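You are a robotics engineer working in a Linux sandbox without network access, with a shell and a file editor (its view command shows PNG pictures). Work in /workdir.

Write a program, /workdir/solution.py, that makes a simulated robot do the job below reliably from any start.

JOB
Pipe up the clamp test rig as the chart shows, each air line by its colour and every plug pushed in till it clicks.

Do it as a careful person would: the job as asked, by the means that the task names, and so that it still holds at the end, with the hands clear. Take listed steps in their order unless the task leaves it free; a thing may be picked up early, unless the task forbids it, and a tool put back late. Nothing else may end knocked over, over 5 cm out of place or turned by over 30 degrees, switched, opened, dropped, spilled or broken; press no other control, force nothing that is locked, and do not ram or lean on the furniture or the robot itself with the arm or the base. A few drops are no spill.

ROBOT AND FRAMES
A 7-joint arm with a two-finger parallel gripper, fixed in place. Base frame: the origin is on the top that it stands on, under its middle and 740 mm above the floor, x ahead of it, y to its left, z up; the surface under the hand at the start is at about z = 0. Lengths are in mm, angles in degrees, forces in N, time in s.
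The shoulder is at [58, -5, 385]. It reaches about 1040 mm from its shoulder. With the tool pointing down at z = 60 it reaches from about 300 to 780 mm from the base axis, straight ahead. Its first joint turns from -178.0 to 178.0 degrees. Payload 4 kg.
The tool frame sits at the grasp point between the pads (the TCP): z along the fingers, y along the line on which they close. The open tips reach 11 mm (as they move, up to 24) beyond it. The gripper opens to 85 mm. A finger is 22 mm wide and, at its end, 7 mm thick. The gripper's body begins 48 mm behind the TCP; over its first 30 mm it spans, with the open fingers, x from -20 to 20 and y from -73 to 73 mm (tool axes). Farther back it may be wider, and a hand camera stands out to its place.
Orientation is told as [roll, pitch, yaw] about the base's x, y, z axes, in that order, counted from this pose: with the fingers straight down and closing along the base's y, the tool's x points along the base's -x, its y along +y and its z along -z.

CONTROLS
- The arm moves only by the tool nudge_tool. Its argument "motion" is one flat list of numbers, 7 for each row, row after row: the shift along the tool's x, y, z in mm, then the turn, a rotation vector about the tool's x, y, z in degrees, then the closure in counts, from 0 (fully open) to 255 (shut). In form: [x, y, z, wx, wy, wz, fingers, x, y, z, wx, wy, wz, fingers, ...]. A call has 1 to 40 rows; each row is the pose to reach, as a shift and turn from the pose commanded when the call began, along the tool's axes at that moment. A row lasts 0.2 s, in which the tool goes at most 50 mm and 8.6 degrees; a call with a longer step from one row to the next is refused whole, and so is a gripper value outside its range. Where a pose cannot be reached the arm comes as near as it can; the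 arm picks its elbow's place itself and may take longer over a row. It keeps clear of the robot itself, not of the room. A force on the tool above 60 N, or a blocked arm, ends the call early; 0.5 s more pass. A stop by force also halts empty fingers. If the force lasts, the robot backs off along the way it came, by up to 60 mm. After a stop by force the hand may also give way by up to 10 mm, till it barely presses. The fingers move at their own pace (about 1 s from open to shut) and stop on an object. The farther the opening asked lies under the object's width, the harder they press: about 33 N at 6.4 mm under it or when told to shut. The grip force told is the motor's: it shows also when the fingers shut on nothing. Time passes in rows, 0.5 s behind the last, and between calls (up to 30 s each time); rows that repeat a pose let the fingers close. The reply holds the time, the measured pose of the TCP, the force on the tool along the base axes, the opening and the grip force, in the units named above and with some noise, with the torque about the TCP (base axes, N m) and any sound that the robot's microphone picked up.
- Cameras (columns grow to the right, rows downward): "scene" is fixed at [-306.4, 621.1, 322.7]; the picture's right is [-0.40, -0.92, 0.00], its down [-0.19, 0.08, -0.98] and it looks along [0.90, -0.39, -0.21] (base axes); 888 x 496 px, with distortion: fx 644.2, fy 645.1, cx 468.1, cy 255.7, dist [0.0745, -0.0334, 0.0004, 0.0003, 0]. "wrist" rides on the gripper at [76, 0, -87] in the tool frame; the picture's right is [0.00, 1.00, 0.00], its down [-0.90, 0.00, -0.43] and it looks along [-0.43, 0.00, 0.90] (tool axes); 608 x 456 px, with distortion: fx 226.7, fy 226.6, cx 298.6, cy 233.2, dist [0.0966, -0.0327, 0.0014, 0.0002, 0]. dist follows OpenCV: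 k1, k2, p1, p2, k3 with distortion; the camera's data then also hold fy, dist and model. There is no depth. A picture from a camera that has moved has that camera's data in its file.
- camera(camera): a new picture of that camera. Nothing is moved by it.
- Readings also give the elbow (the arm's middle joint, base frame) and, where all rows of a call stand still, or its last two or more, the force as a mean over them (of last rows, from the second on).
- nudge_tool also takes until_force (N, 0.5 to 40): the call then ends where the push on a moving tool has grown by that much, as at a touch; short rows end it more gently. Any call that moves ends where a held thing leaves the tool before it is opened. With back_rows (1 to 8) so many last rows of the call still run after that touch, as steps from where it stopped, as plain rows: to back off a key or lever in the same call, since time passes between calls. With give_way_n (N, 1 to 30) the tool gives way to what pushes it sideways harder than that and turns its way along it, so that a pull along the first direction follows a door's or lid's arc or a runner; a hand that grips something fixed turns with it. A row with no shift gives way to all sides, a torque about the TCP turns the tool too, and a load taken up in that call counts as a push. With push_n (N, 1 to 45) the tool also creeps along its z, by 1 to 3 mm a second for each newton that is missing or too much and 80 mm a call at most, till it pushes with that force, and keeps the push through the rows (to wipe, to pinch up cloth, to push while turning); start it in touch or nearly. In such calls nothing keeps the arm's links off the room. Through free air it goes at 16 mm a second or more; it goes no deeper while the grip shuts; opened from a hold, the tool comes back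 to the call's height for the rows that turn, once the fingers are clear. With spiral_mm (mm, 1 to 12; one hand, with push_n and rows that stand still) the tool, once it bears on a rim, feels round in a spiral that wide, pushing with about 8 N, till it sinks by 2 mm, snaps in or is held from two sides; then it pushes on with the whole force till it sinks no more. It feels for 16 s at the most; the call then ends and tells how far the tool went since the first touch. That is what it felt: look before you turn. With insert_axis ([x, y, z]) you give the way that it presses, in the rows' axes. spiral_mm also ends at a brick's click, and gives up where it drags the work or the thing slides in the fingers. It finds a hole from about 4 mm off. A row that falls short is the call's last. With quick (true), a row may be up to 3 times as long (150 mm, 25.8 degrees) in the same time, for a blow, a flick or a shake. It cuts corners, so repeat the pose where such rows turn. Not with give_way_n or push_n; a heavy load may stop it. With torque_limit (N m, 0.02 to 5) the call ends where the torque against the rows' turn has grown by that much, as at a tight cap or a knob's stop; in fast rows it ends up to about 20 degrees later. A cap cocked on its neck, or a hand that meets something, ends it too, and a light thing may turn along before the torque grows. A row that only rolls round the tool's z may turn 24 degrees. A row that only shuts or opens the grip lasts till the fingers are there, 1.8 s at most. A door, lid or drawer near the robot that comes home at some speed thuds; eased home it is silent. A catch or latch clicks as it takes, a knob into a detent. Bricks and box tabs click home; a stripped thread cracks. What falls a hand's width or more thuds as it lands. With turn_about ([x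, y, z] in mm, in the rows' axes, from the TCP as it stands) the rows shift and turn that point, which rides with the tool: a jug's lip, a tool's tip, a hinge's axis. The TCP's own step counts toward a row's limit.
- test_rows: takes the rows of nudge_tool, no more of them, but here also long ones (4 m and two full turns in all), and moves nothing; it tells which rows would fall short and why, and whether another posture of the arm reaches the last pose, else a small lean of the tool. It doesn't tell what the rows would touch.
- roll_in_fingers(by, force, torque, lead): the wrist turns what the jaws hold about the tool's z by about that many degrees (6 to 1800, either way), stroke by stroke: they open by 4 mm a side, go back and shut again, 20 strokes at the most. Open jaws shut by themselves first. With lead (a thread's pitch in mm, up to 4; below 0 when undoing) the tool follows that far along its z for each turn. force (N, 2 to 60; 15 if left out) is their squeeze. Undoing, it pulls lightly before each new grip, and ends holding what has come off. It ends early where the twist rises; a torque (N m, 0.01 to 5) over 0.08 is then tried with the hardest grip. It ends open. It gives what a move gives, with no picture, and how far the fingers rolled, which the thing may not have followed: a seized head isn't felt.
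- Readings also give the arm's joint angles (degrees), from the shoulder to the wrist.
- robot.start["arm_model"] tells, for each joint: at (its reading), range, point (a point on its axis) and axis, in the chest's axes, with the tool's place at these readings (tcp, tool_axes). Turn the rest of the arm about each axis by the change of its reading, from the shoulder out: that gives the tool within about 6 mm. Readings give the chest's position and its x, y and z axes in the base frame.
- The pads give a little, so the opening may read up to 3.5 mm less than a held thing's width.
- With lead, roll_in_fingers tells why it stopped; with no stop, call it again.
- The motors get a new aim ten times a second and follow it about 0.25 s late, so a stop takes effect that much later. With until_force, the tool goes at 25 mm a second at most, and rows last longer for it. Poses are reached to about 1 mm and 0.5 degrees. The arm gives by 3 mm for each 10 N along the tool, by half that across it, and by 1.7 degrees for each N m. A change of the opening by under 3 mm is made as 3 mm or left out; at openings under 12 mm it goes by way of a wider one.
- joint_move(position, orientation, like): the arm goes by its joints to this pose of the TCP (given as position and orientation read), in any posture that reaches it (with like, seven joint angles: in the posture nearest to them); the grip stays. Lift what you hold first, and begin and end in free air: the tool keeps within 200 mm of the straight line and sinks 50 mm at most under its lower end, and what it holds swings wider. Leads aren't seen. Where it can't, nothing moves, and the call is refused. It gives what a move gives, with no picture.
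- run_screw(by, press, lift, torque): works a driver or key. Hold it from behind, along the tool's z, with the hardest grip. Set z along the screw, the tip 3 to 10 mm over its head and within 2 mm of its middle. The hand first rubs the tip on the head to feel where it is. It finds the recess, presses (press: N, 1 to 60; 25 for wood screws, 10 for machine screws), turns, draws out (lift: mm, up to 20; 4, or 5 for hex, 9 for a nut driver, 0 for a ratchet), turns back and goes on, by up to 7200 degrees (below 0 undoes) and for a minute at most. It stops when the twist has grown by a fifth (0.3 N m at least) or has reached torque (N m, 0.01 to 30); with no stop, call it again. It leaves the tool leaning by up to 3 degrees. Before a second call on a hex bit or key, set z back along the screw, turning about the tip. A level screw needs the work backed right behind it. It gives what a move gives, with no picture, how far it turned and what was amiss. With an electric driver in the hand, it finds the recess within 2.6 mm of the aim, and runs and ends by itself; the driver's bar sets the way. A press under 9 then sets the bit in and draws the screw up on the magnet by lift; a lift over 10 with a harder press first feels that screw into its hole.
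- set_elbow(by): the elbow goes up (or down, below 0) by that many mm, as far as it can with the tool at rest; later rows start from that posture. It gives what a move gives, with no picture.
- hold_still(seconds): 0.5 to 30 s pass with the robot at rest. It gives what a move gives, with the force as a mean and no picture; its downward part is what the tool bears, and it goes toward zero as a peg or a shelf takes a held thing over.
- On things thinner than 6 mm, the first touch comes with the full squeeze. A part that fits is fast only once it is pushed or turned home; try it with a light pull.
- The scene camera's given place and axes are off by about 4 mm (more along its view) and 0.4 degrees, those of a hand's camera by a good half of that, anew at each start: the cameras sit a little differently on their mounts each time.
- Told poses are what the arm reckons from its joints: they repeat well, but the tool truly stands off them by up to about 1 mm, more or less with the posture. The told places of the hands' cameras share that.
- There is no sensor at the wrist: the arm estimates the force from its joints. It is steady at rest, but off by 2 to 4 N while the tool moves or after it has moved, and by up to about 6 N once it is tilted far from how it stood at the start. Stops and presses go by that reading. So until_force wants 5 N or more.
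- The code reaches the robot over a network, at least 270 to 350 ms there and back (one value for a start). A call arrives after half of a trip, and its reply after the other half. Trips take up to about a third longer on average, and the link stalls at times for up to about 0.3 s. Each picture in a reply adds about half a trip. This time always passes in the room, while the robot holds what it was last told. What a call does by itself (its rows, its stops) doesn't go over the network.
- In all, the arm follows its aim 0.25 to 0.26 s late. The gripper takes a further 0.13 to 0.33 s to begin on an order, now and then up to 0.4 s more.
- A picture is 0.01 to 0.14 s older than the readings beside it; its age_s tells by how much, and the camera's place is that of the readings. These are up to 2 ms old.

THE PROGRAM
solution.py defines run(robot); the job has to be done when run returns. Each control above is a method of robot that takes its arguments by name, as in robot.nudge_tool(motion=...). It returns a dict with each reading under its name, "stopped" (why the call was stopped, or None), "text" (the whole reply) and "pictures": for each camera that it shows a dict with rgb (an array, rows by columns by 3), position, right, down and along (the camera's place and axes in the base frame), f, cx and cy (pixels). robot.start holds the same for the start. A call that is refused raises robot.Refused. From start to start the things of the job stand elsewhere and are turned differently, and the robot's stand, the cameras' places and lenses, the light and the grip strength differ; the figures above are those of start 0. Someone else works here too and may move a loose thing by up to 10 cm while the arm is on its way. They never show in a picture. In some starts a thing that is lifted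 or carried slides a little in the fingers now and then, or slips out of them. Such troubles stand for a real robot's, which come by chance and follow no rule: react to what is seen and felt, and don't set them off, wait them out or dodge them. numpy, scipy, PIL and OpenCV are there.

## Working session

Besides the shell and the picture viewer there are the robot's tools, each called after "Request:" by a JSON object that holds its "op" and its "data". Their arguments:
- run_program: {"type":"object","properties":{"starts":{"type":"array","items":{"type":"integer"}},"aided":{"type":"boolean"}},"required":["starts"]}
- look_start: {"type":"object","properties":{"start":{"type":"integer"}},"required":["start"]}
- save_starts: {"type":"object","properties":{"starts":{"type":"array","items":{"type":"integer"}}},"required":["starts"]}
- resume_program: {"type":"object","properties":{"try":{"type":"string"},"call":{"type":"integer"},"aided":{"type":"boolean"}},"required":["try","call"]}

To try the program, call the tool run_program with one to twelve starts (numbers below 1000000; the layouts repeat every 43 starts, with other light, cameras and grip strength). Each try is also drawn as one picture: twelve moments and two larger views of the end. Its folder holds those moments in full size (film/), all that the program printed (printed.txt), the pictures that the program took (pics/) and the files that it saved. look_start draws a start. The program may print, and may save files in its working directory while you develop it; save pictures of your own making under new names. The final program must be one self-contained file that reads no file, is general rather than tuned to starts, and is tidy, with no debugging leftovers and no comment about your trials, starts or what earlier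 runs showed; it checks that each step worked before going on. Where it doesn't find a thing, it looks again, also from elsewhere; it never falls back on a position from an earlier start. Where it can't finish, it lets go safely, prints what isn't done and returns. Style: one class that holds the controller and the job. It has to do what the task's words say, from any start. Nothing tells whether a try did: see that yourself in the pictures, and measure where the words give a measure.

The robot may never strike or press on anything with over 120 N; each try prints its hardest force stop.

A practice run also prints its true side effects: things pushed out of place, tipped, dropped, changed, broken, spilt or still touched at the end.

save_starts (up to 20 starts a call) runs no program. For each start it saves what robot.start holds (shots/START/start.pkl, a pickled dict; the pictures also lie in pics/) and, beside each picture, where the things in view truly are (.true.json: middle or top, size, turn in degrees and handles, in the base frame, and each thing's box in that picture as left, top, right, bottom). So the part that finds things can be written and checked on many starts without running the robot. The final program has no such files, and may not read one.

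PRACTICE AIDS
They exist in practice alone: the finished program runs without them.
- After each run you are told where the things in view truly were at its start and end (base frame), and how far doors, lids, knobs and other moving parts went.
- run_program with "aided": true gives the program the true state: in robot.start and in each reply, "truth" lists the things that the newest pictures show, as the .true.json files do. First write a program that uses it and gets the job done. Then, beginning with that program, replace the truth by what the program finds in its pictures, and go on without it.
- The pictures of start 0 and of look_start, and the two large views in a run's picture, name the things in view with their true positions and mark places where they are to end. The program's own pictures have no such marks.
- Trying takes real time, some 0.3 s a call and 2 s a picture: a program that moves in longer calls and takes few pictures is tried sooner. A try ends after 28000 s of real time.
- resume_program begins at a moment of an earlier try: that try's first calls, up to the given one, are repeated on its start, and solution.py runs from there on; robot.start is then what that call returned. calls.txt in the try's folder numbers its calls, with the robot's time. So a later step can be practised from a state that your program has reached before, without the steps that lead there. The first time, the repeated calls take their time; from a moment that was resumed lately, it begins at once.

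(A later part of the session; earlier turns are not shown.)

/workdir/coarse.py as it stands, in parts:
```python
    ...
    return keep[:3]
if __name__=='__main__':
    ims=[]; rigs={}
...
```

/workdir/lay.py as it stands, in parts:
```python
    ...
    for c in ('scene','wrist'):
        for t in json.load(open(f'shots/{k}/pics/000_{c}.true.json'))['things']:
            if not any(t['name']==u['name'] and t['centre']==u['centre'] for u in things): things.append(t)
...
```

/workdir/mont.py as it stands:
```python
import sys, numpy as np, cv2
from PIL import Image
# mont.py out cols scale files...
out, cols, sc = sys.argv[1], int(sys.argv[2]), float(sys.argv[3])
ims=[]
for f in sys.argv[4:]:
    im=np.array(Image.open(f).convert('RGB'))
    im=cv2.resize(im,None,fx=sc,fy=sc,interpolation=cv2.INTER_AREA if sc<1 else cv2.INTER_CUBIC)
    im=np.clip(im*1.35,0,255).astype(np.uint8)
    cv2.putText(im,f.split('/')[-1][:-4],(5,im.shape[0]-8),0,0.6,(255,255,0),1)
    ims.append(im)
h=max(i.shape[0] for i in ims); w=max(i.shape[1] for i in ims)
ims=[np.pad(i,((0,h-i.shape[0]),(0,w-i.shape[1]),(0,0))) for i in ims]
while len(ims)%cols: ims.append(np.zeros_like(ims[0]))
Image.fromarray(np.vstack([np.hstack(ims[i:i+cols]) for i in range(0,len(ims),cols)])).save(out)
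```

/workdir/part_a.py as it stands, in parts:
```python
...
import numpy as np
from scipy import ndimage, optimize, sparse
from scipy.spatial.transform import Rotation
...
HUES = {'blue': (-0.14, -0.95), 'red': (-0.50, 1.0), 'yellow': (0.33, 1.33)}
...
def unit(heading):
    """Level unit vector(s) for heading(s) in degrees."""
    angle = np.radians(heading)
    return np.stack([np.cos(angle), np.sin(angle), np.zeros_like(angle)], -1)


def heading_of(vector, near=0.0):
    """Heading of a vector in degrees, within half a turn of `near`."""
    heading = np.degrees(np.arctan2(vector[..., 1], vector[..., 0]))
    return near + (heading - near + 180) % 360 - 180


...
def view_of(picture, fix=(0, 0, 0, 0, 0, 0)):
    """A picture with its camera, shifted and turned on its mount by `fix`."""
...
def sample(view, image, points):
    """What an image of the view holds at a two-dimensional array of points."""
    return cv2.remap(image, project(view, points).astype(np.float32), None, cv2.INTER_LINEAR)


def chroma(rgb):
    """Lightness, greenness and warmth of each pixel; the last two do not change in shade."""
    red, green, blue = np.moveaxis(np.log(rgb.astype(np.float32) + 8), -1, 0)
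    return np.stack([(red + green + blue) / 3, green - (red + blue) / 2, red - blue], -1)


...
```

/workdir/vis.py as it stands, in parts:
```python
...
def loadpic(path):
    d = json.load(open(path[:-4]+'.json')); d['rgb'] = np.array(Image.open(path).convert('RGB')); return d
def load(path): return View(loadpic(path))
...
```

Request:
{"op": "run_program", "data": {"starts": [0,1,2,3,5,7,9,13,14,17,24,29]}}

```text
start 0: the program ran to its end; ended at 27 s after 15 calls; force stops 0; side effects: none; picture: runs/009_start0/film.png
truly, at the start (base frame, mm): blue air line middle [608.0, 245.0, 4.0]; blue air plug middle [795.0, 253.0, 8.0], turned -88.0 degrees; blue air plug middle [421.0, 237.0, 8.0], turned -88.0 degrees; red air line middle [365.0, 306.0, 4.0]; red air plug middle [552.0, 308.0, 8.0], turned -90.0 degrees; red air plug middle [178.0, 305.0, 8.0], turned -90.0 degrees; yellow air line middle [546.0, 382.0, 4.0]; yellow air plug middle [748.0, 398.0, 8.0], turned -86.0 degrees; yellow air plug middle [345.0, 366.0, 8.0], turned -86.0 degrees; piping chart middle [454.0, -87.0, 133.0], turned 174.0 degrees
truly, at the end (base frame, mm): blue air line middle [608.0, 245.0, 4.0]; blue air plug middle [795.0, 253.0, 8.0], turned -88.0 degrees; blue air plug middle [421.0, 237.0, 8.0], turned -88.0 degrees; red air line middle [365.0, 306.0, 4.0]; red air plug middle [552.0, 308.0, 8.0], turned -90.0 degrees; red air plug middle [178.0, 305.0, 8.0], turned -90.0 degrees; yellow air line middle [546.0, 382.0, 4.0]; yellow air plug middle [748.0, 398.0, 8.0], turned -86.0 degrees; yellow air plug middle [345.0, 366.0, 8.0], turned -86.0 degrees
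FIX [1.1353755505910064, 1.226450291945555, -5.027251149798769, -0.026544860322874165, 0.26531141292447263, -0.12432366369552027]
ORIGIN [635.7288480898354, 199.4382722984765, 0.0]
AXES [[-0.9999959427613452, 0.002848589273375873, 0.0], [0.002848589273376034, 0.9999959427613452, 0.0], [0.0, 0.0, 1.0]]
[[0, 1, 2, 3, 4, 5], [1, 2, 3, 4, 5], [1, 2, 3, 4], [1, 2, 3, 4, 5], [0, 1, 2, 3, 4]] shoulder [ 575.16 -201.08  385.  ] [ 28.  59. -19.  74.  34.  67.  32.]
time 26.0 [ 22.  21. -30.  97.  12.  65.  34.]

start 1: the program ran to its end; ended at 27 s after 15 calls; force stops 0; side effects: none; picture: runs/009_start1/film.png
truly, at the start (base frame, mm): blue air line middle [446.0, 293.0, 4.0]; blue air plug middle [631.0, 318.0, 8.0], turned -82.0 degrees; blue air plug middle [261.0, 267.0, 8.0], turned -82.0 degrees; red air line middle [344.0, 253.0, 4.0]; red air plug middle [531.0, 253.0, 8.0], turned -90.0 degrees; red air plug middle [157.0, 252.0, 8.0], turned -90.0 degrees; yellow air line middle [431.0, 395.0, 4.0]; yellow air plug middle [632.0, 410.0, 8.0], turned -86.0 degrees; yellow air plug middle [229.0, 380.0, 8.0], turned -86.0 degrees
truly, at the end (base frame, mm): blue air line middle [446.0, 293.0, 4.0]; blue air plug middle [631.0, 318.0, 8.0], turned -82.0 degrees; blue air plug middle [261.0, 267.0, 8.0], turned -82.0 degrees; red air line middle [344.0, 253.0, 4.0]; red air plug middle [531.0, 253.0, 8.0], turned -90.0 degrees; red air plug middle [157.0, 252.0, 8.0], turned -90.0 degrees; yellow air line middle [431.0, 395.0, 4.0]; yellow air plug middle [632.0, 410.0, 8.0], turned -86.0 degrees; yellow air plug middle [229.0, 380.0, 8.0], turned -86.0 degrees
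FIX [2.6790679262030346, 4.316988385209435, -0.25338947442080095, 0.08486454776437831, -0.0165015939604337, -0.028844944056109035]
ORIGIN [635.6403621713923, 198.31033537627445, 0.0]
AXES [[-0.9999999173817103, 0.0004064930165303109, 0.0], [0.00040649301653047167, 0.9999999173817103, 0.0], [0.0, 0.0, 1.0]]
[[0, 1, 2, 3, 4, 5], [1, 2, 3, 4, 5], [1, 2, 3, 4], [1, 2, 3, 4, 5], [0, 1, 2, 3, 4]] shoulder [ 575.56 -198.54  385.  ] [46. 58. 18. 75.  1. 60. 55.]
time 25.8 [58. 18. 18. 99. -6. 64. 52.]

start 2: the program ran to its end; ended at 34 s after 16 calls; force stops 0; side effects: none; picture: runs/009_start2/film.png
truly, at the start (base frame, mm): blue air line middle [428.0, -18.0, 4.0]; blue air plug middle [307.0, -161.0, 8.0], turned 139.0 degrees; blue air plug middle [544.0, 129.0, 8.0], turned 144.0 degrees; red air line middle [583.0, 173.0, 4.0]; red air plug middle [485.0, 14.0, 8.0], turned 148.0 degrees; red air plug middle [680.0, 333.0, 8.0], turned 149.0 degrees; yellow air line middle [539.0, -38.0, 4.0]; yellow air plug middle [405.0, -190.0, 8.0], turned 138.0 degrees; yellow air plug middle [673.0, 113.0, 8.0], turned 138.0 degrees; piping chart middle [297.0, 382.0, 133.0], turned 59.0 degrees
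truly, at the end (base frame, mm): blue air line middle [428.0, -18.0, 4.0]; blue air plug middle [307.0, -161.0, 8.0], turned 139.0 degrees; blue air plug middle [544.0, 129.0, 8.0], turned 144.0 degrees; red air line middle [583.0, 173.0, 4.0]; red air plug middle [485.0, 14.0, 8.0], turned 148.0 degrees; red air plug middle [680.0, 333.0, 8.0], turned 149.0 degrees; yellow air line middle [539.0, -38.0, 4.0]; yellow air plug middle [405.0, -190.0, 8.0], turned 138.0 degrees; yellow air plug middle [673.0, 113.0, 8.0], turned 138.0 degrees
FIX [-1.2955109264026163, 0.4687613429035539, -3.490772621147428, 0.07656687868961629, -0.252618343197917, -0.011990136077958282]
ORIGIN [549.3069854624914, 268.5894038276141, 0.0]
AXES [[-0.7064299885046141, -0.7077829267094331, -0.0], [0.7077829267094331, -0.7064299885046141, 0.0], [0.0, 0.0, 1.0]]
[[0, 1, 2, 3, 4, 5], [0, 1, 2, 3], [1, 2, 3, 4], [0, 1, 2, 3], [1, 2, 3, 4, 5]] shoulder [ 535.76 -156.58  385.  ] [  2.  52. -12.  89.  -9.  52. -49.]
time 33.1 [-10.  12. -12. 108.   3.  61. -49.]

start 3: the program ran to its end; ended at 28 s after 15 calls; force stops 0; side effects: none; picture: runs/009_start3/film.png
truly, at the start (base frame, mm): blue air line middle [516.0, 288.0, 4.0]; blue air plug middle [699.0, 330.0, 8.0], turned -74.0 degrees; blue air plug middle [331.0, 258.0, 8.0], turned -81.0 degrees; red air line middle [319.0, 334.0, 7.0]; red air plug middle [502.0, 373.0, 8.0], turned -79.0 degrees; red air plug middle [134.0, 315.0, 8.0], turned -87.0 degrees; yellow air line middle [390.0, 358.0, 4.0]; yellow air plug middle [590.0, 380.0, 8.0], turned -73.0 degrees; yellow air plug middle [191.0, 381.0, 8.0], turned -100.0 degrees; piping chart middle [385.0, -66.0, 133.0], turned 164.0 degrees
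truly, at the end (base frame, mm): blue air line middle [516.0, 288.0, 4.0]; blue air plug middle [699.0, 330.0, 8.0], turned -74.0 degrees; blue air plug middle [331.0, 258.0, 8.0], turned -81.0 degrees; red air line middle [319.0, 334.0, 7.0]; red air plug middle [502.0, 373.0, 8.0], turned -79.0 degrees; red air plug middle [134.0, 315.0, 8.0], turned -87.0 degrees; yellow air line middle [390.0, 358.0, 4.0]; yellow air plug middle [590.0, 380.0, 8.0], turned -73.0 degrees; yellow air plug middle [191.0, 381.0, 8.0], turned -100.0 degrees; piping chart middle [385.0, -66.0, 133.0], turned 164.0 degrees
FIX [0.3881139696553565, 1.1874302200852882, -2.864280404929715, 0.11050287276356675, -0.07462628476748563, 0.09920234041598083]
ORIGIN [637.0967564579619, 197.80620031443945, 0.0]
AXES [[-0.9999999124027026, 0.00041856252472064197, 0.0], [0.00041856252472058077, 0.9999999124027026, 0.0], [0.0, 0.0, 1.0]]
[[0, 1, 2, 3, 4, 5], [1, 2, 3, 5], [1, 2, 3, 4], [1, 2, 3, 4, 5], [0, 1, 2, 3, 4]] shoulder [ 577.01 -198.05  385.  ] [ 30.  58. -15.  75.  31.  66.  33.]
time 27.6 [ 25.  21. -26.  97.  10.  64.  36.]

start 5: the program ran to its end; ended at 31 s after 16 calls; force stops 0; side effects: none; picture: runs/009_start5/film.png
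truly, at the start (base frame, mm): blue air line middle [579.0, -253.0, 4.0]; blue air plug middle [672.0, -415.0, 8.0], turned -153.0 degrees; blue air plug middle [484.0, -93.0, 8.0], turned -150.0 degrees; red air line middle [483.0, 18.0, 4.0]; red air plug middle [584.0, -140.0, 8.0], turned -147.0 degrees; red air plug middle [382.0, 175.0, 8.0], turned -147.0 degrees; yellow air line middle [627.0, -100.0, 6.0]; yellow air plug middle [798.0, -207.0, 8.0], turned -124.0 degrees; yellow air plug middle [443.0, -17.0, 8.0], turned -112.0 degrees; piping chart middle [278.0, -316.0, 133.0], turned 129.0 degrees
truly, at the end (base frame, mm): blue air line middle [579.0, -253.0, 4.0]; blue air plug middle [672.0, -415.0, 8.0], turned -153.0 degrees; blue air plug middle [484.0, -93.0, 8.0], turned -150.0 degrees; red air line middle [483.0, 18.0, 4.0]; red air plug middle [584.0, -140.0, 8.0], turned -147.0 degrees; red air plug middle [382.0, 175.0, 8.0], turned -147.0 degrees; yellow air line middle [627.0, -100.0, 6.0]; yellow air plug middle [798.0, -207.0, 8.0], turned -124.0 degrees; yellow air plug middle [443.0, -17.0, 8.0], turned -112.0 degrees; piping chart middle [278.0, -316.0, 133.0], turned 129.0 degrees
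FIX [-0.21863458922179915, 4.563101558490065, 0.8040175368478317, -0.010444965448625167, -0.2036923240619335, 0.10142198684498926]
ORIGIN [589.2773640107407, -308.9491217903127, 0.0]
AXES [[-0.7085345574582951, 0.7056761161378342, 0.0], [0.705676116137834, 0.7085345574582952, 0.0], [0.0, 0.0, 1.0]]
[[0, 1, 2, 3, 4, 5], [1, 2, 3, 5], [1, 2, 3, 4], [1, 2, 3, 4, 5], [0, 1, 2, 3, 4]] shoulder [ 593.03 -154.6   385.  ] [-22.  58. -19.  77.  36.  64.  34.]
time 30.4 [-30.  19. -31. 100.  11.  64.  41.]

start 7: the program ran to its end; ended at 30 s after 16 calls; force stops 0; side effects: none; picture: runs/009_start7/film.png
truly, at the start (base frame, mm): blue air line middle [491.0, -130.0, 4.0]; blue air plug middle [631.0, -254.0, 8.0], turned -132.0 degrees; blue air plug middle [351.0, -6.0, 8.0], turned -132.0 degrees; red air line middle [425.0, -24.0, 4.0]; red air plug middle [576.0, -134.0, 8.0], turned -128.0 degrees; red air plug middle [273.0, 86.0, 8.0], turned -126.0 degrees; yellow air line middle [581.0, -173.0, 5.0]; yellow air plug middle [709.0, -330.0, 8.0], turned -140.0 degrees; yellow air plug middle [464.0, -9.0, 8.0], turned -155.0 degrees
truly, at the end (base frame, mm): blue air line middle [491.0, -130.0, 4.0]; blue air plug middle [631.0, -254.0, 8.0], turned -132.0 degrees; blue air plug middle [351.0, -6.0, 8.0], turned -132.0 degrees; red air line middle [425.0, -24.0, 4.0]; red air plug middle [576.0, -134.0, 8.0], turned -128.0 degrees; red air plug middle [273.0, 86.0, 8.0], turned -126.0 degrees; yellow air line middle [581.0, -173.0, 5.0]; yellow air plug middle [709.0, -330.0, 8.0], turned -140.0 degrees; yellow air plug middle [464.0, -9.0, 8.0], turned -155.0 degrees; piping chart middle [284.0, -356.0, 133.0], turned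 148.0 degrees
FIX [0.8742876624477298, 2.24202317904592, -1.7370756947799055, 0.011676410777150394, -0.33211896633262716, 0.08938496181077837]
ORIGIN [555.5391777268276, -273.0794696203176, 0.0]
AXES [[-0.7081635592476321, 0.7060484213945426, 0.0], [0.7060484213945425, 0.7081635592476321, 0.0], [0.0, 0.0, 1.0]]
[[0, 1, 2, 3, 4, 5], [1, 2, 3, 5], [1, 2, 3, 4], [1, 2, 3, 4, 5], [0, 1, 2, 3, 4]] shoulder [ 543.73 -156.49  385.  ] [-21.  54. -21.  86.  38.  61.  27.]
time 29.9 [-28.  14. -32. 106.   9.  62.  38.]

start 9: the program ran to its end; ended at 31 s after 15 calls; force stops 0; side effects: none; picture: runs/009_start9/film.png
truly, at the start (base frame, mm): blue air line middle [559.0, 382.0, 4.0]; blue air plug middle [746.0, 391.0, 8.0], turned -87.0 degrees; blue air plug middle [372.0, 373.0, 8.0], turned -88.0 degrees; red air line middle [362.0, 407.0, 6.0]; red air plug middle [539.0, 347.0, 8.0], turned -116.0 degrees; red air plug middle [186.0, 468.0, 8.0], turned -110.0 degrees; yellow air line middle [560.0, 493.0, 4.0]; yellow air plug middle [761.0, 474.0, 8.0], turned -96.0 degrees; yellow air plug middle [359.0, 513.0, 8.0], turned -96.0 degrees; radius wheel middle [-200.0, 425.0, 43.0], turned 180.0 degrees; vee wheel middle [-200.0, 345.0, 50.0], turned 180.0 degrees; flat wheel middle [-200.0, 265.0, 55.0], turned 180.0 degrees
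truly, at the end (base frame, mm): blue air line middle [559.0, 382.0, 4.0]; blue air plug middle [746.0, 391.0, 8.0], turned -87.0 degrees; blue air plug middle [372.0, 373.0, 8.0], turned -88.0 degrees; red air line middle [362.0, 407.0, 6.0]; red air plug middle [539.0, 347.0, 8.0], turned -116.0 degrees; red air plug middle [186.0, 468.0, 8.0], turned -110.0 degrees; yellow air line middle [560.0, 493.0, 4.0]; yellow air plug middle [761.0, 474.0, 8.0], turned -96.0 degrees; yellow air plug middle [359.0, 513.0, 8.0], turned -96.0 degrees
FIX [-0.6769313112042532, 1.6080880305006637, -6.47139869400693, 0.13975607759093756, -0.3820184874792273, -0.08960126581875232]
ORIGIN [636.5099899253717, 297.95067490621886, 0.0]
AXES [[-0.9999998467561355, 0.0005536133176571273, 0.0], [0.000553613317657066, 0.9999998467561355, 0.0], [0.0, 0.0, 1.0]]
[[1, 2, 3, 4, 5], [1, 2, 3, 4, 5], [1, 2, 3, 4], [1, 2, 3, 4, 5], [0, 1, 2, 3, 4]] shoulder [ 576.34 -298.27  385.  ] [53. 66. 22. 56. -5. 74. 51.]
time 30.4 [ 66.  28.  21.  84. -10.  70.  46.]

start 13: the program ran to its end; ended at 29 s after 15 calls; force stops 0; side effects: none; picture: runs/009_start13/film.png
truly, at the start (base frame, mm): blue air line middle [583.0, -166.0, 4.0]; blue air plug middle [722.0, -290.0, 8.0], turned -136.0 degrees; blue air plug middle [431.0, -57.0, 8.0], turned -124.0 degrees; red air line middle [484.0, -38.0, 5.0]; red air plug middle [579.0, -197.0, 8.0], turned -161.0 degrees; red air plug middle [363.0, 104.0, 8.0], turned -133.0 degrees; yellow air line middle [537.0, 21.0, 4.0]; yellow air plug middle [662.0, -137.0, 8.0], turned -142.0 degrees; yellow air plug middle [412.0, 180.0, 8.0], turned -142.0 degrees
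truly, at the end (base frame, mm): blue air line middle [583.0, -166.0, 4.0]; blue air plug middle [722.0, -290.0, 8.0], turned -136.0 degrees; blue air plug middle [431.0, -57.0, 8.0], turned -124.0 degrees; red air line middle [484.0, -38.0, 5.0]; red air plug middle [579.0, -197.0, 8.0], turned -161.0 degrees; red air plug middle [363.0, 104.0, 8.0], turned -133.0 degrees; yellow air line middle [537.0, 21.0, 4.0]; yellow air plug middle [662.0, -137.0, 8.0], turned -142.0 degrees; yellow air plug middle [412.0, 180.0, 8.0], turned -142.0 degrees; piping chart middle [352.0, -306.0, 133.0], turned 134.0 degrees
FIX [0.8307630555352509, 0.20893699362375368, 1.2830907563673204, 0.18814150151473613, -0.29955606349323294, -0.07263316690408016]
ORIGIN [625.060528307318, -272.3729727755712, 0.0]
AXES [[-0.7089984705866962, 0.7052100174456725, 0.0], [0.7052100174456726, 0.7089984705866961, 0.0], [0.0, 0.0, 1.0]]
[[0, 1, 2, 3, 4, 5], [1, 2, 3, 4, 5], [1, 2, 3, 4], [1, 2, 3, 4, 5], [0, 1, 2, 3, 4]] shoulder [ 592.71 -205.37  385.  ] [-2. 59. 12. 71.  6. 63. 51.]
time 28.8 [ 6. 20. 10. 95. -4. 65. 50.]

start 14: the program ran to its end; ended at 33 s after 16 calls; force stops 0; side effects: none; picture: runs/009_start14/film.png
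truly, at the start (base frame, mm): blue air line middle [436.0, -30.0, 5.0]; blue air plug middle [586.0, -143.0, 8.0], turned -125.0 degrees; blue air plug middle [296.0, 92.0, 14.0], turned -131.0 degrees; red air line middle [303.0, 84.0, 4.0]; red air plug middle [459.0, -19.0, 8.0], turned -123.0 degrees; red air plug middle [144.0, 184.0, 8.0], turned -123.0 degrees; yellow air line middle [571.0, -76.0, 4.0]; yellow air plug middle [690.0, -239.0, 8.0], turned -144.0 degrees; yellow air plug middle [453.0, 88.0, 8.0], turned -144.0 degrees; piping chart middle [263.0, -371.0, 133.0], turned 126.0 degrees
truly, at the end (base frame, mm): blue air line middle [436.0, -30.0, 5.0]; blue air plug middle [586.0, -143.0, 8.0], turned -125.0 degrees; blue air plug middle [296.0, 92.0, 14.0], turned -131.0 degrees; red air line middle [303.0, 84.0, 4.0]; red air plug middle [459.0, -19.0, 8.0], turned -123.0 degrees; red air plug middle [144.0, 184.0, 8.0], turned -123.0 degrees; yellow air line middle [571.0, -76.0, 4.0]; yellow air plug middle [690.0, -239.0, 8.0], turned -144.0 degrees; yellow air plug middle [453.0, 88.0, 8.0], turned -144.0 degrees
FIX [1.163814031713157, -3.4541158696862895, 0.20999603014858198, 0.20079114741218232, -0.1634778007668224, 0.14913221676193208]
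ORIGIN [519.817969439215, -237.65970491552596, 0.0]
AXES [[-0.7061725755448719, 0.708039754214636, 0.0], [0.708039754214636, 0.7061725755448719, 0.0], [0.0, 0.0, 1.0]]
[[0, 1, 2, 3, 4, 5], [1, 2, 3, 4, 5], [1, 2, 3, 4], [1, 2, 3, 4, 5], [0, 1, 2, 3, 4]] shoulder [ 492.98 -157.74  385.  ] [-21.  52. -26.  96.  42.  58.  18.]
time 32.2 [-29.  10. -38. 112.   8.  60.  32.]

start 17: the program ran to its end; ended at 31 s after 16 calls; force stops 0; side effects: none; picture: runs/009_start17/film.png
truly, at the start (base frame, mm): blue air line middle [283.0, 405.0, 5.0]; blue air plug middle [296.0, 219.0, 8.0], turned -175.0 degrees; blue air plug middle [276.0, 592.0, 14.0], turned -177.0 degrees; red air line middle [277.0, 626.0, 8.0]; red air plug middle [254.0, 443.0, 8.0], turned -10.0 degrees; red air plug middle [266.0, 812.0, 8.0], turned -175.0 degrees; yellow air line middle [300.0, 474.0, 4.0]; yellow air plug middle [338.0, 276.0, 8.0], turned -171.0 degrees; yellow air plug middle [255.0, 671.0, 8.0], turned -167.0 degrees; piping chart middle [-103.0, 457.0, 133.0], turned 95.0 degrees
truly, at the end (base frame, mm): blue air line middle [283.0, 405.0, 5.0]; blue air plug middle [296.0, 219.0, 8.0], turned -175.0 degrees; blue air plug middle [276.0, 592.0, 14.0], turned -177.0 degrees; red air line middle [277.0, 626.0, 8.0]; red air plug middle [254.0, 443.0, 8.0], turned -10.0 degrees; red air plug middle [266.0, 812.0, 8.0], turned -175.0 degrees; yellow air line middle [300.0, 474.0, 4.0]; yellow air plug middle [338.0, 276.0, 8.0], turned -171.0 degrees; yellow air plug middle [255.0, 671.0, 8.0], turned -167.0 degrees
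FIX [2.2844979298233596, 0.913024017796199, -2.663790378510684, -0.16149112724784223, 0.17315701615856927, -0.0997649990055525]
ORIGIN [197.53999945421165, 677.7755064972237, 0.0]
AXES [[-0.0003895875947940239, -0.9999999241107501, -0.0], [0.9999999241107501, -0.00038958759479398793, 0.0], [0.0, 0.0, 1.0]]
[[0, 1, 2, 3, 4, 5], [0, 1, 2, 3], [1, 2, 3, 4], [0, 1, 2, 3], [1, 2, 3, 4, 5]] shoulder [ 677.83 -137.28  385.  ] [ 72.  64.  23.  61. -39.  74. -43.]
time 29.9 [ 81.  26.  32.  90. -14.  68. -47.]

start 24: the program ran to its end; ended at 28 s after 15 calls; force stops 0; side effects: none; picture: runs/009_start24/film.png
truly, at the start (base frame, mm): blue air line middle [520.0, 395.0, 4.0]; blue air plug middle [706.0, 410.0, 8.0], turned -86.0 degrees; blue air plug middle [333.0, 381.0, 8.0], turned -85.0 degrees; red air line middle [283.0, 439.0, 6.0]; red air plug middle [465.0, 401.0, 8.0], turned -112.0 degrees; red air plug middle [96.0, 456.0, 8.0], turned -92.0 degrees; yellow air line middle [346.0, 418.0, 4.0]; yellow air plug middle [537.0, 484.0, 8.0], turned -72.0 degrees; yellow air plug middle [154.0, 360.0, 8.0], turned -74.0 degrees; piping chart middle [467.0, 19.0, 133.0], turned 169.0 degrees
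truly, at the end (base frame, mm): blue air line middle [520.0, 395.0, 4.0]; blue air plug middle [706.0, 410.0, 8.0], turned -86.0 degrees; blue air plug middle [333.0, 381.0, 8.0], turned -85.0 degrees; red air line middle [283.0, 439.0, 6.0]; red air plug middle [465.0, 401.0, 8.0], turned -112.0 degrees; red air plug middle [96.0, 456.0, 8.0], turned -92.0 degrees; yellow air line middle [346.0, 418.0, 4.0]; yellow air plug middle [537.0, 484.0, 8.0], turned -72.0 degrees; yellow air plug middle [154.0, 360.0, 8.0], turned -74.0 degrees
FIX [-2.0944530135871524, 2.592053742069496, 0.4690566399565699, 0.1627522324013661, -0.07781513713071063, 0.1463883961653671]
ORIGIN [635.0993169535576, 299.73460997844285, 0.0]
AXES [[-0.9999998088020442, -0.0006183816580284344, 0.0], [-0.0006183816580282735, 0.9999998088020442, 0.0], [0.0, 0.0, 1.0]]
[[0, 1, 2, 3, 4, 5], [1, 2, 3, 4, 5], [1, 2, 3, 4], [1, 2, 3, 4, 5], [0, 1, 2, 3, 4]] shoulder [ 575.28 -299.38  385.  ] [ 40.  66. -12.  55.  25.  76.  34.]
time 27.2 [ 41.  29. -20.  83.  10.  70.  28.]

start 29: the program ran to its end; ended at 28 s after 15 calls; force stops 0; side effects: none; picture: runs/009_start29/film.png
truly, at the start (base frame, mm): blue air line middle [460.0, 384.0, 4.0]; blue air plug middle [647.0, 389.0, 8.0], turned -88.0 degrees; blue air plug middle [273.0, 379.0, 8.0], turned -88.0 degrees; red air line middle [358.0, 431.0, 6.0]; red air plug middle [522.0, 519.0, 8.0], turned -55.0 degrees; red air plug middle [181.0, 377.0, 8.0], turned -78.0 degrees; yellow air line middle [439.0, 447.0, 4.0]; yellow air plug middle [641.0, 443.0, 8.0], turned -88.0 degrees; yellow air plug middle [237.0, 454.0, 8.0], turned -91.0 degrees; piping chart middle [542.0, 74.0, 133.0], turned 175.0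 degrees
truly, at the end (base frame, mm): blue air line middle [460.0, 384.0, 4.0]; blue air plug middle [647.0, 389.0, 8.0], turned -88.0 degrees; blue air plug middle [273.0, 379.0, 8.0], turned -88.0 degrees; red air line middle [358.0, 431.0, 6.0]; red air plug middle [522.0, 519.0, 8.0], turned -55.0 degrees; red air plug middle [181.0, 377.0, 8.0], turned -78.0 degrees; yellow air line middle [439.0, 447.0, 4.0]; yellow air plug middle [641.0, 443.0, 8.0], turned -88.0 degrees; yellow air plug middle [237.0, 454.0, 8.0], turned -91.0 degrees; piping chart middle [542.0, 74.0, 133.0], turned 175.0 degrees
FIX [3.080415234404495, 0.4010052265603698, 0.4764222645218389, -0.10442833335738294, -0.15588265041008847, 0.13093460292243397]
ORIGIN [636.7834295325116, 298.7979928373049, 0.0]
AXES [[-0.9999999916228935, -0.00012943806569102828, 0.0], [-0.0001294380656910895, 0.9999999916228935, 0.0], [0.0, 0.0, 1.0]]
[[0, 1, 2, 3, 4, 5], [1, 2, 3, 4, 5], [1, 2, 3, 4], [1, 2, 3, 4, 5], [0, 1, 2, 3, 4]] shoulder [ 576.82 -298.72  385.  ] [ 38.  66. -16.  55.  28.  78.  33.]
time 27.0 [ 38.  30. -24.  83.  13.  70.  27.]
```

```bash
cd /workdir && ls runs/009_start0/pics runs/009_start0 | head -30; python mont.py view/z.png 3 1 $(for k in 0 14 17; do ls runs/009_start$k/pics/*wrist.png | tail -2 | head -1; done) $(for k in 0 14 17; do ls runs/009_start$k/pics/*wrist.png | tail -1; done)
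```

```text
runs/009_start0:
calls.txt
film
film.png
pics
printed.txt
solution.py

runs/009_start0/pics:
000_scene.json
000_scene.png
000_wrist.json
000_wrist.png
004_wrist.json
004_wrist.png
006_wrist.json
006_wrist.png
009_wrist.json
009_wrist.png
012_wrist.json
012_wrist.png
014_wrist.json
014_wrist.png
017_wrist.json
017_wrist.png
019_wrist.json
019_wrist.png
```

View /workdir/view/z.png

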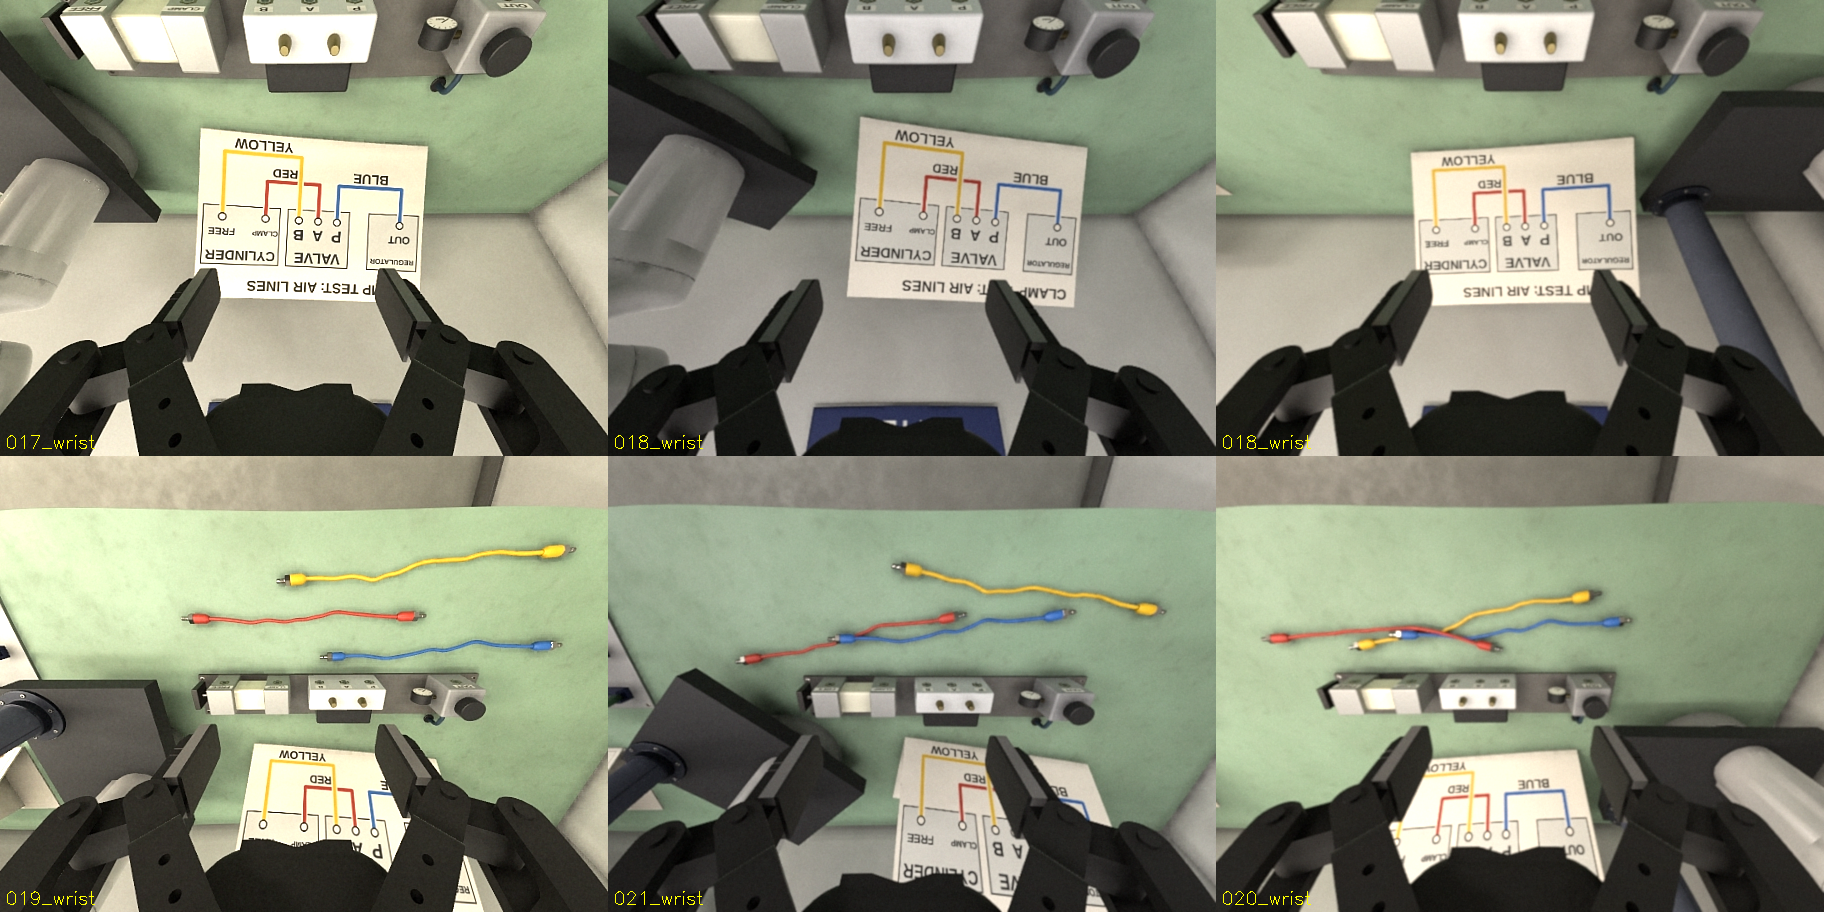

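```bash
cd /workdir && cat > part_v.py <<'EOF'


def colour_masks(rgb, bench):
    """For each line's colour, how much of each pixel has it (0 to 1); `bench` is the bench's own hue."""
    hues = np.array(list(HUES.values()))
    sizes = np.linalg.norm(hues, axis=1)
    along = (chroma(rgb)[..., 1:] - bench) @ (hues.T / sizes)
    shares = np.clip((along / sizes - 0.1) / 0.7, 0, 1) * (along == along.max(-1, keepdims=True))
    return {colour: shares[..., k].astype(np.float32) for k, colour in enumerate(HUES)}


def read_chart(view):
    """Which two ports each colour joins, from the order of the lines' upright ends on the chart; or None."""
    u, up = np.meshgrid(np.arange(-120.0, 540, 2), np.arange(-30.0, 280, 2))
    sheet = np.dstack([u, -215 - 0.5 * up, 0.87 * up])
    light, green, warm = cv2.split(chroma(sample(view, view.rgb, sheet)))
    pale = (light > np.percentile(light, 85) - 0.25) & (green < view.bench[0] - 0.07)
    parts, count = ndimage.label(ndimage.binary_closing(pale, iterations=3))
    if not count:
        return None
    paper = ndimage.binary_fill_holes(parts == np.bincount(parts[parts > 0]).argmax())
    ends = []
    for colour, mask in view.masks.items():
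        line = (sample(view, mask, sheet) > 0.5) & ndimage.binary_erosion(paper, iterations=2)
        line = ndimage.binary_opening(line, np.ones((9, 1)))
        if line.sum() < 40:
            return None
        ends += [(place, colour) for place in np.percentile(u[line], [10, 90])]
    ends.sort()
    if np.diff([place for place, _ in ends]).min() < 12:
        return None
    return {colour: [port for port, end in enumerate(ends) if end[1] == colour] for colour in HUES}


def plug_match(view, colour, middles, aheads):
    """How well the picture shows a sleeve of this colour at each of these middles and directions (-1 to 1)."""
    t, y = [grid.ravel() for grid in np.meshgrid(np.arange(-29.0, 18, 2), np.arange(-11.25, 12, 1.5))]
    radius = np.interp(t, [-17, -10], [3, 7.5])
    wanted = (np.tanh(radius - np.abs(y)) + 1) * (np.tanh(10 - t) + 1)
    tops = view.place - middles
    tops = tops - aheads * (tops * aheads).sum(-1, keepdims=True)
    tops /= np.linalg.norm(tops, axis=-1, keepdims=True)
    skin = np.column_stack([t, y, np.sqrt(np.maximum(radius ** 2 - y ** 2, 0))])
    seen = sample(view, view.masks[colour], middles[:, None] + skin @ np.stack([aheads, np.cross(aheads, tops), tops], 1))
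    seen = seen - seen.mean(1, keepdims=True)
    return seen @ (wanted - wanted.mean()) / (wanted.std() * len(t) * (seen.std(1) + 0.02))


def search(score, start, reach):
    """Maximises a score of three values on ever finer grids; gives the values and their score."""
    best = np.array(start, float)
    grid = np.stack(np.meshgrid(*[np.linspace(-1, 1, 7)] * 3), -1).reshape(-1, 3)
    for scale in (1, 0.4, 0.16, 0.06):
        trials = best + grid * reach * scale
        scores = score(trials)
        best = trials[scores.argmax()]
    return best, scores.max()


def fit_plug(view, colour, point, heading):
    """The plug that lies on the bench about here: its sleeve's middle and its heading; or None."""
    def score(trials):
        middles = np.column_stack([trials[:, :2], np.full(len(trials), PLUG_LYING)])
        return plug_match(view, colour, middles, unit(trials[:, 2]))

    best, match = search(score, [point[0], point[1], heading], [8, 8, 30])
    return SimpleNamespace(middle=np.r_[best[:2], PLUG_LYING], heading=best[2], match=match) if match > 0.7 else None


def trace(own, others):
    """The cells along the longest run of a colour, which may dip under the other lines; or None."""
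    solid = cv2.GaussianBlur(own, (0, 0), 0.8) > 0.45
    parts, count = ndimage.label(solid, np.ones((3, 3)))
    sizes = np.bincount(parts.ravel()) * (np.arange(count + 1) > 0)
    if sizes.max() < 30:
        return None
    solid = sizes[parts] >= 10
    cells = np.argwhere(ndimage.binary_dilation(solid | (others > 0.4), iterations=3))
    cost = (1 / (0.03 + cv2.GaussianBlur(own + 0.15 * others, (0, 0), 1.2)))[tuple(cells.T)]
    pairs = spatial.cKDTree(cells).query_pairs(2.3, output_type='ndarray')
    weights = np.linalg.norm(cells[pairs[:, 0]] - cells[pairs[:, 1]], axis=1) * cost[pairs].mean(1)
    graph = sparse.csr_matrix((weights, pairs.T), (len(cells), len(cells)))
    end = np.argmax(sizes[parts[tuple(cells.T)]])
    for _ in range(2):
        costs, before = sparse.csgraph.dijkstra(graph, False, end, True)
        end = np.argmax(np.where(solid[tuple(cells.T)] & np.isfinite(costs), costs, -1))
    chain = [end]
    while before[chain[-1]] >= 0:
        chain.append(before[chain[-1]])
    return cells[chain]


def find_lines(view):
    """Each air line in a picture from above: its path in even steps, its lying plugs and how much of it is covered."""
    u, n = np.meshgrid(np.arange(-320.0, 740, CELL), np.arange(-70.0, 300, CELL))
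    ground = np.dstack([u, n, np.full(u.shape, 5.0)])
    free = (n > -16) | (u < -80) | (u > 495)
    layers = {colour: sample(view, mask, ground) * free for colour, mask in view.masks.items()}
    lines = {}
    for colour, own in layers.items():
        others = sum(layers.values()) - own
        cells = trace(own, others)
        if cells is None:
            continue
        cells = tuple(cells.T)
        arcs = np.r_[0, np.cumsum(np.linalg.norm(np.diff(ground[cells], axis=0), axis=1))]
        if arcs[-1] < 30:
            continue
        path = interpolate.interp1d(arcs, ground[cells], axis=0)(np.arange(0, arcs[-1], CELL))
        path = ndimage.gaussian_filter1d(path, 2, axis=0, mode='nearest')
        plugs = [fit_plug(view, colour, way[5], heading_of(way[3] - way[min(18, len(way) - 1)]))
                 for way in (path, path[::-1])]
        lines[colour] = SimpleNamespace(path=path, plugs=plugs, covered=(others[cells] > own[cells]).sum(),
                                        body=ground[own > 0.5])
    return lines
EOF
sed -i 's/^from scipy import ndimage, optimize, sparse/from scipy import interpolate, ndimage, optimize, sparse, spatial/; s/^HUES = .*/&\nPLUG_LYING = 8.0\nCELL = 2.0/' part_a.py
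cat > tv.py <<'EOF'
import sys, glob, json, re, time, numpy as np, cv2
from PIL import Image
from vis import loadpic
exec(open('part_a.py').read()+open('part_v.py').read())
def wview(f,fix,O,A,bench=None):
    v=view_of(loadpic(f),fix); v.place=A@(v.place-O); v.axes=v.axes@A.T
    if bench is None:
        u,n=np.meshgrid(np.arange(0.,420,4),np.arange(20.,200,4))
        bench=np.median(chroma(sample(v,v.rgb,np.dstack([u,n,0*u])))[...,1:].reshape(-1,2),0)
    v.bench=bench; v.masks=colour_masks(v.rgb,bench); return v
def draw(v,lines,sc=1.6):
    u,n=np.meshgrid(np.arange(-240.,800,sc),np.arange(-70.,300,sc))
    im=np.clip(sample(v,v.rgb,np.dstack([u,n,0*u+5]))*1.3,0,255).astype(np.uint8)
    P=lambda p:(int(round((p[0]+240)/sc)),int(round((p[1]+70)/sc)))
    for c,l in lines.items():
        cv2.polylines(im,[np.array([P(p) for p in l.path])],False,(255,255,255),1)
        for p in l.plugs:
            if p: cv2.line(im,P(p.middle),P(p.middle+40*unit(p.heading)),(0,0,0),1); cv2.circle(im,P(p.middle),2,(0,0,0),-1)
    return im
if __name__=='__main__':
    ims=[]
    for d in sorted(glob.glob('runs/009_*'),key=lambda s:int(s.split('start')[1])):
        k=int(d.split('start')[1]); txt=open(d+'/printed.txt').read()
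        fix,O,A=[np.array(eval(re.search(w+r' (.*)',txt).group(1))) for w in ('FIX','ORIGIN','AXES')]
        fs=sorted(glob.glob(d+'/pics/*wrist.png'))
        v=wview(fs[-1],fix,O,A); t=time.time(); lines=find_lines(v); t=time.time()-t
        th=[x for c in ('scene','wrist') for x in json.load(open(f'shots/{k}/pics/000_{c}.true.json'))['things']]
        out=''
        for c,l in lines.items():
            out+=' %s%d'%(c[0],l.covered)
            for p in l.plugs:
                if not p: out+=' None'; continue
                ce=p.middle+8*unit(p.heading)
                x=min((x for x in th if x['name']==c+' air plug'),key=lambda x:np.linalg.norm(A@(x['centre']-O)-ce))
                e=ce-A@(x['centre']-O); dh=(heading_of(unit(p.heading)@A)-x['yaw'])%180-90
                out+=' (%.0f %.0f %.0f %.2f)'%(e@unit(p.heading),e@unit(p.heading+90),dh,p.match)
        print(k,'%.1f'%t,out,read_chart(wview(fs[-2],fix,O,A,v.bench)))
        im=draw(v,lines); cv2.putText(im,str(k),(4,20),0,0.7,(255,255,0),2); ims.append(im)
    Image.fromarray(np.vstack([np.hstack(ims[i:i+3]) for i in range(0,12,3)])).save('view/z.png')
EOF
python tv.py
```

```text
0 0.6  b0 (-1 0 1 0.94) (-2 0 -0 0.93) r0 (0 1 0 0.92) (-1 0 -0 0.94) y0 (0 1 -0 0.92) (-2 0 0 0.91) {'blue': [0, 1], 'red': [2, 4], 'yellow': [3, 5]}
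1 0.6  b0 (-0 1 -0 0.93) (-1 1 -2 0.93) r0 (-1 0 -1 0.93) (-0 0 0 0.92) y0 (-1 0 -1 0.93) (-1 0 0 0.93) {'blue': [0, 1], 'red': [2, 4], 'yellow': [3, 5]}
2 0.6  b0 (-1 1 -1 0.93) (-1 -0 -0 0.93) r0 (-0 1 -1 0.92) (-1 0 0 0.93) y0 (-1 0 -1 0.92) (-1 -0 1 0.93) {'blue': [4, 5], 'red': [1, 3], 'yellow': [0, 2]}
3 0.7  b0 (-3 -1 0 0.94) (-0 1 -1 0.93) r0 (-2 -1 -1 0.93) (2 2 7 0.93) y21 (0 1 0 0.92) (-3 -1 -0 0.93) {'blue': [0, 1], 'red': [2, 4], 'yellow': [3, 5]}
5 0.6  b0 (-3 1 -0 0.92) (1 -1 0 0.94) r3 (-1 1 -1 0.94) (0 -1 -0 0.94) y0 (0 0 4 0.92) (-4 1 -1 0.92) {'blue': [0, 1], 'red': [2, 4], 'yellow': [3, 5]}
7 0.6  b0 (-2 0 0 0.93) (-1 -0 -0 0.92) r6 (-2 -0 -1 0.92) (-0 0 -1 0.92) y0 (-1 -1 -1 0.90) (-1 0 6 0.91) {'blue': [0, 1], 'red': [2, 4], 'yellow': [3, 5]}
9 0.7  b6 (-1 -1 0 0.94) (-1 0 -1 0.93) r0 (1 1 6 0.93) (-1 -0 1 0.94) y0 (-0 1 0 0.92) (-1 0 -1 0.93) None
13 0.6  b2 (-3 -0 -1 0.93) (-0 -0 0 0.92) r0 (-1 1 6 0.92) (1 -1 0 0.93) y0 (-2 0 -1 0.92) (-0 -1 -0 0.93) {'blue': [0, 1], 'red': [2, 4], 'yellow': [3, 5]}
14 0.6  b0 (1 0 -3 0.93) (-1 -1 -1 0.93) r10 (-0 -1 -1 0.93) (-2 1 0 0.92) y0 (-1 -1 -1 0.90) (-0 2 -1 0.93) {'blue': [0, 1], 'red': [2, 4], 'yellow': [3, 5]}
17 0.6  b16 (-0 -2 -2 0.92) (1 4 -0 0.93) r0 (0 -2 -5 0.92) (-0 2 -0 0.92) y27 (-1 -1 -1 0.91) (-1 1 0 0.90) {'blue': [4, 5], 'red': [1, 3], 'yellow': [0, 2]}
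24 0.6  b0 (0 0 -1 0.93) (-2 -1 -0 0.93) r0 (-1 0 5 0.92) (-0 -0 -0 0.94) y4 (-0 0 -1 0.91) (-1 -1 -0 0.92) {'blue': [0, 1], 'red': [2, 4], 'yellow': [3, 5]}
29 0.6  b0 (-2 -0 -1 0.94) (-0 -0 -1 0.93) r0 (-2 -0 0 0.93) (0 1 1 0.93) y4 (0 -0 -1 0.93) (-1 0 -0 0.93) None
```

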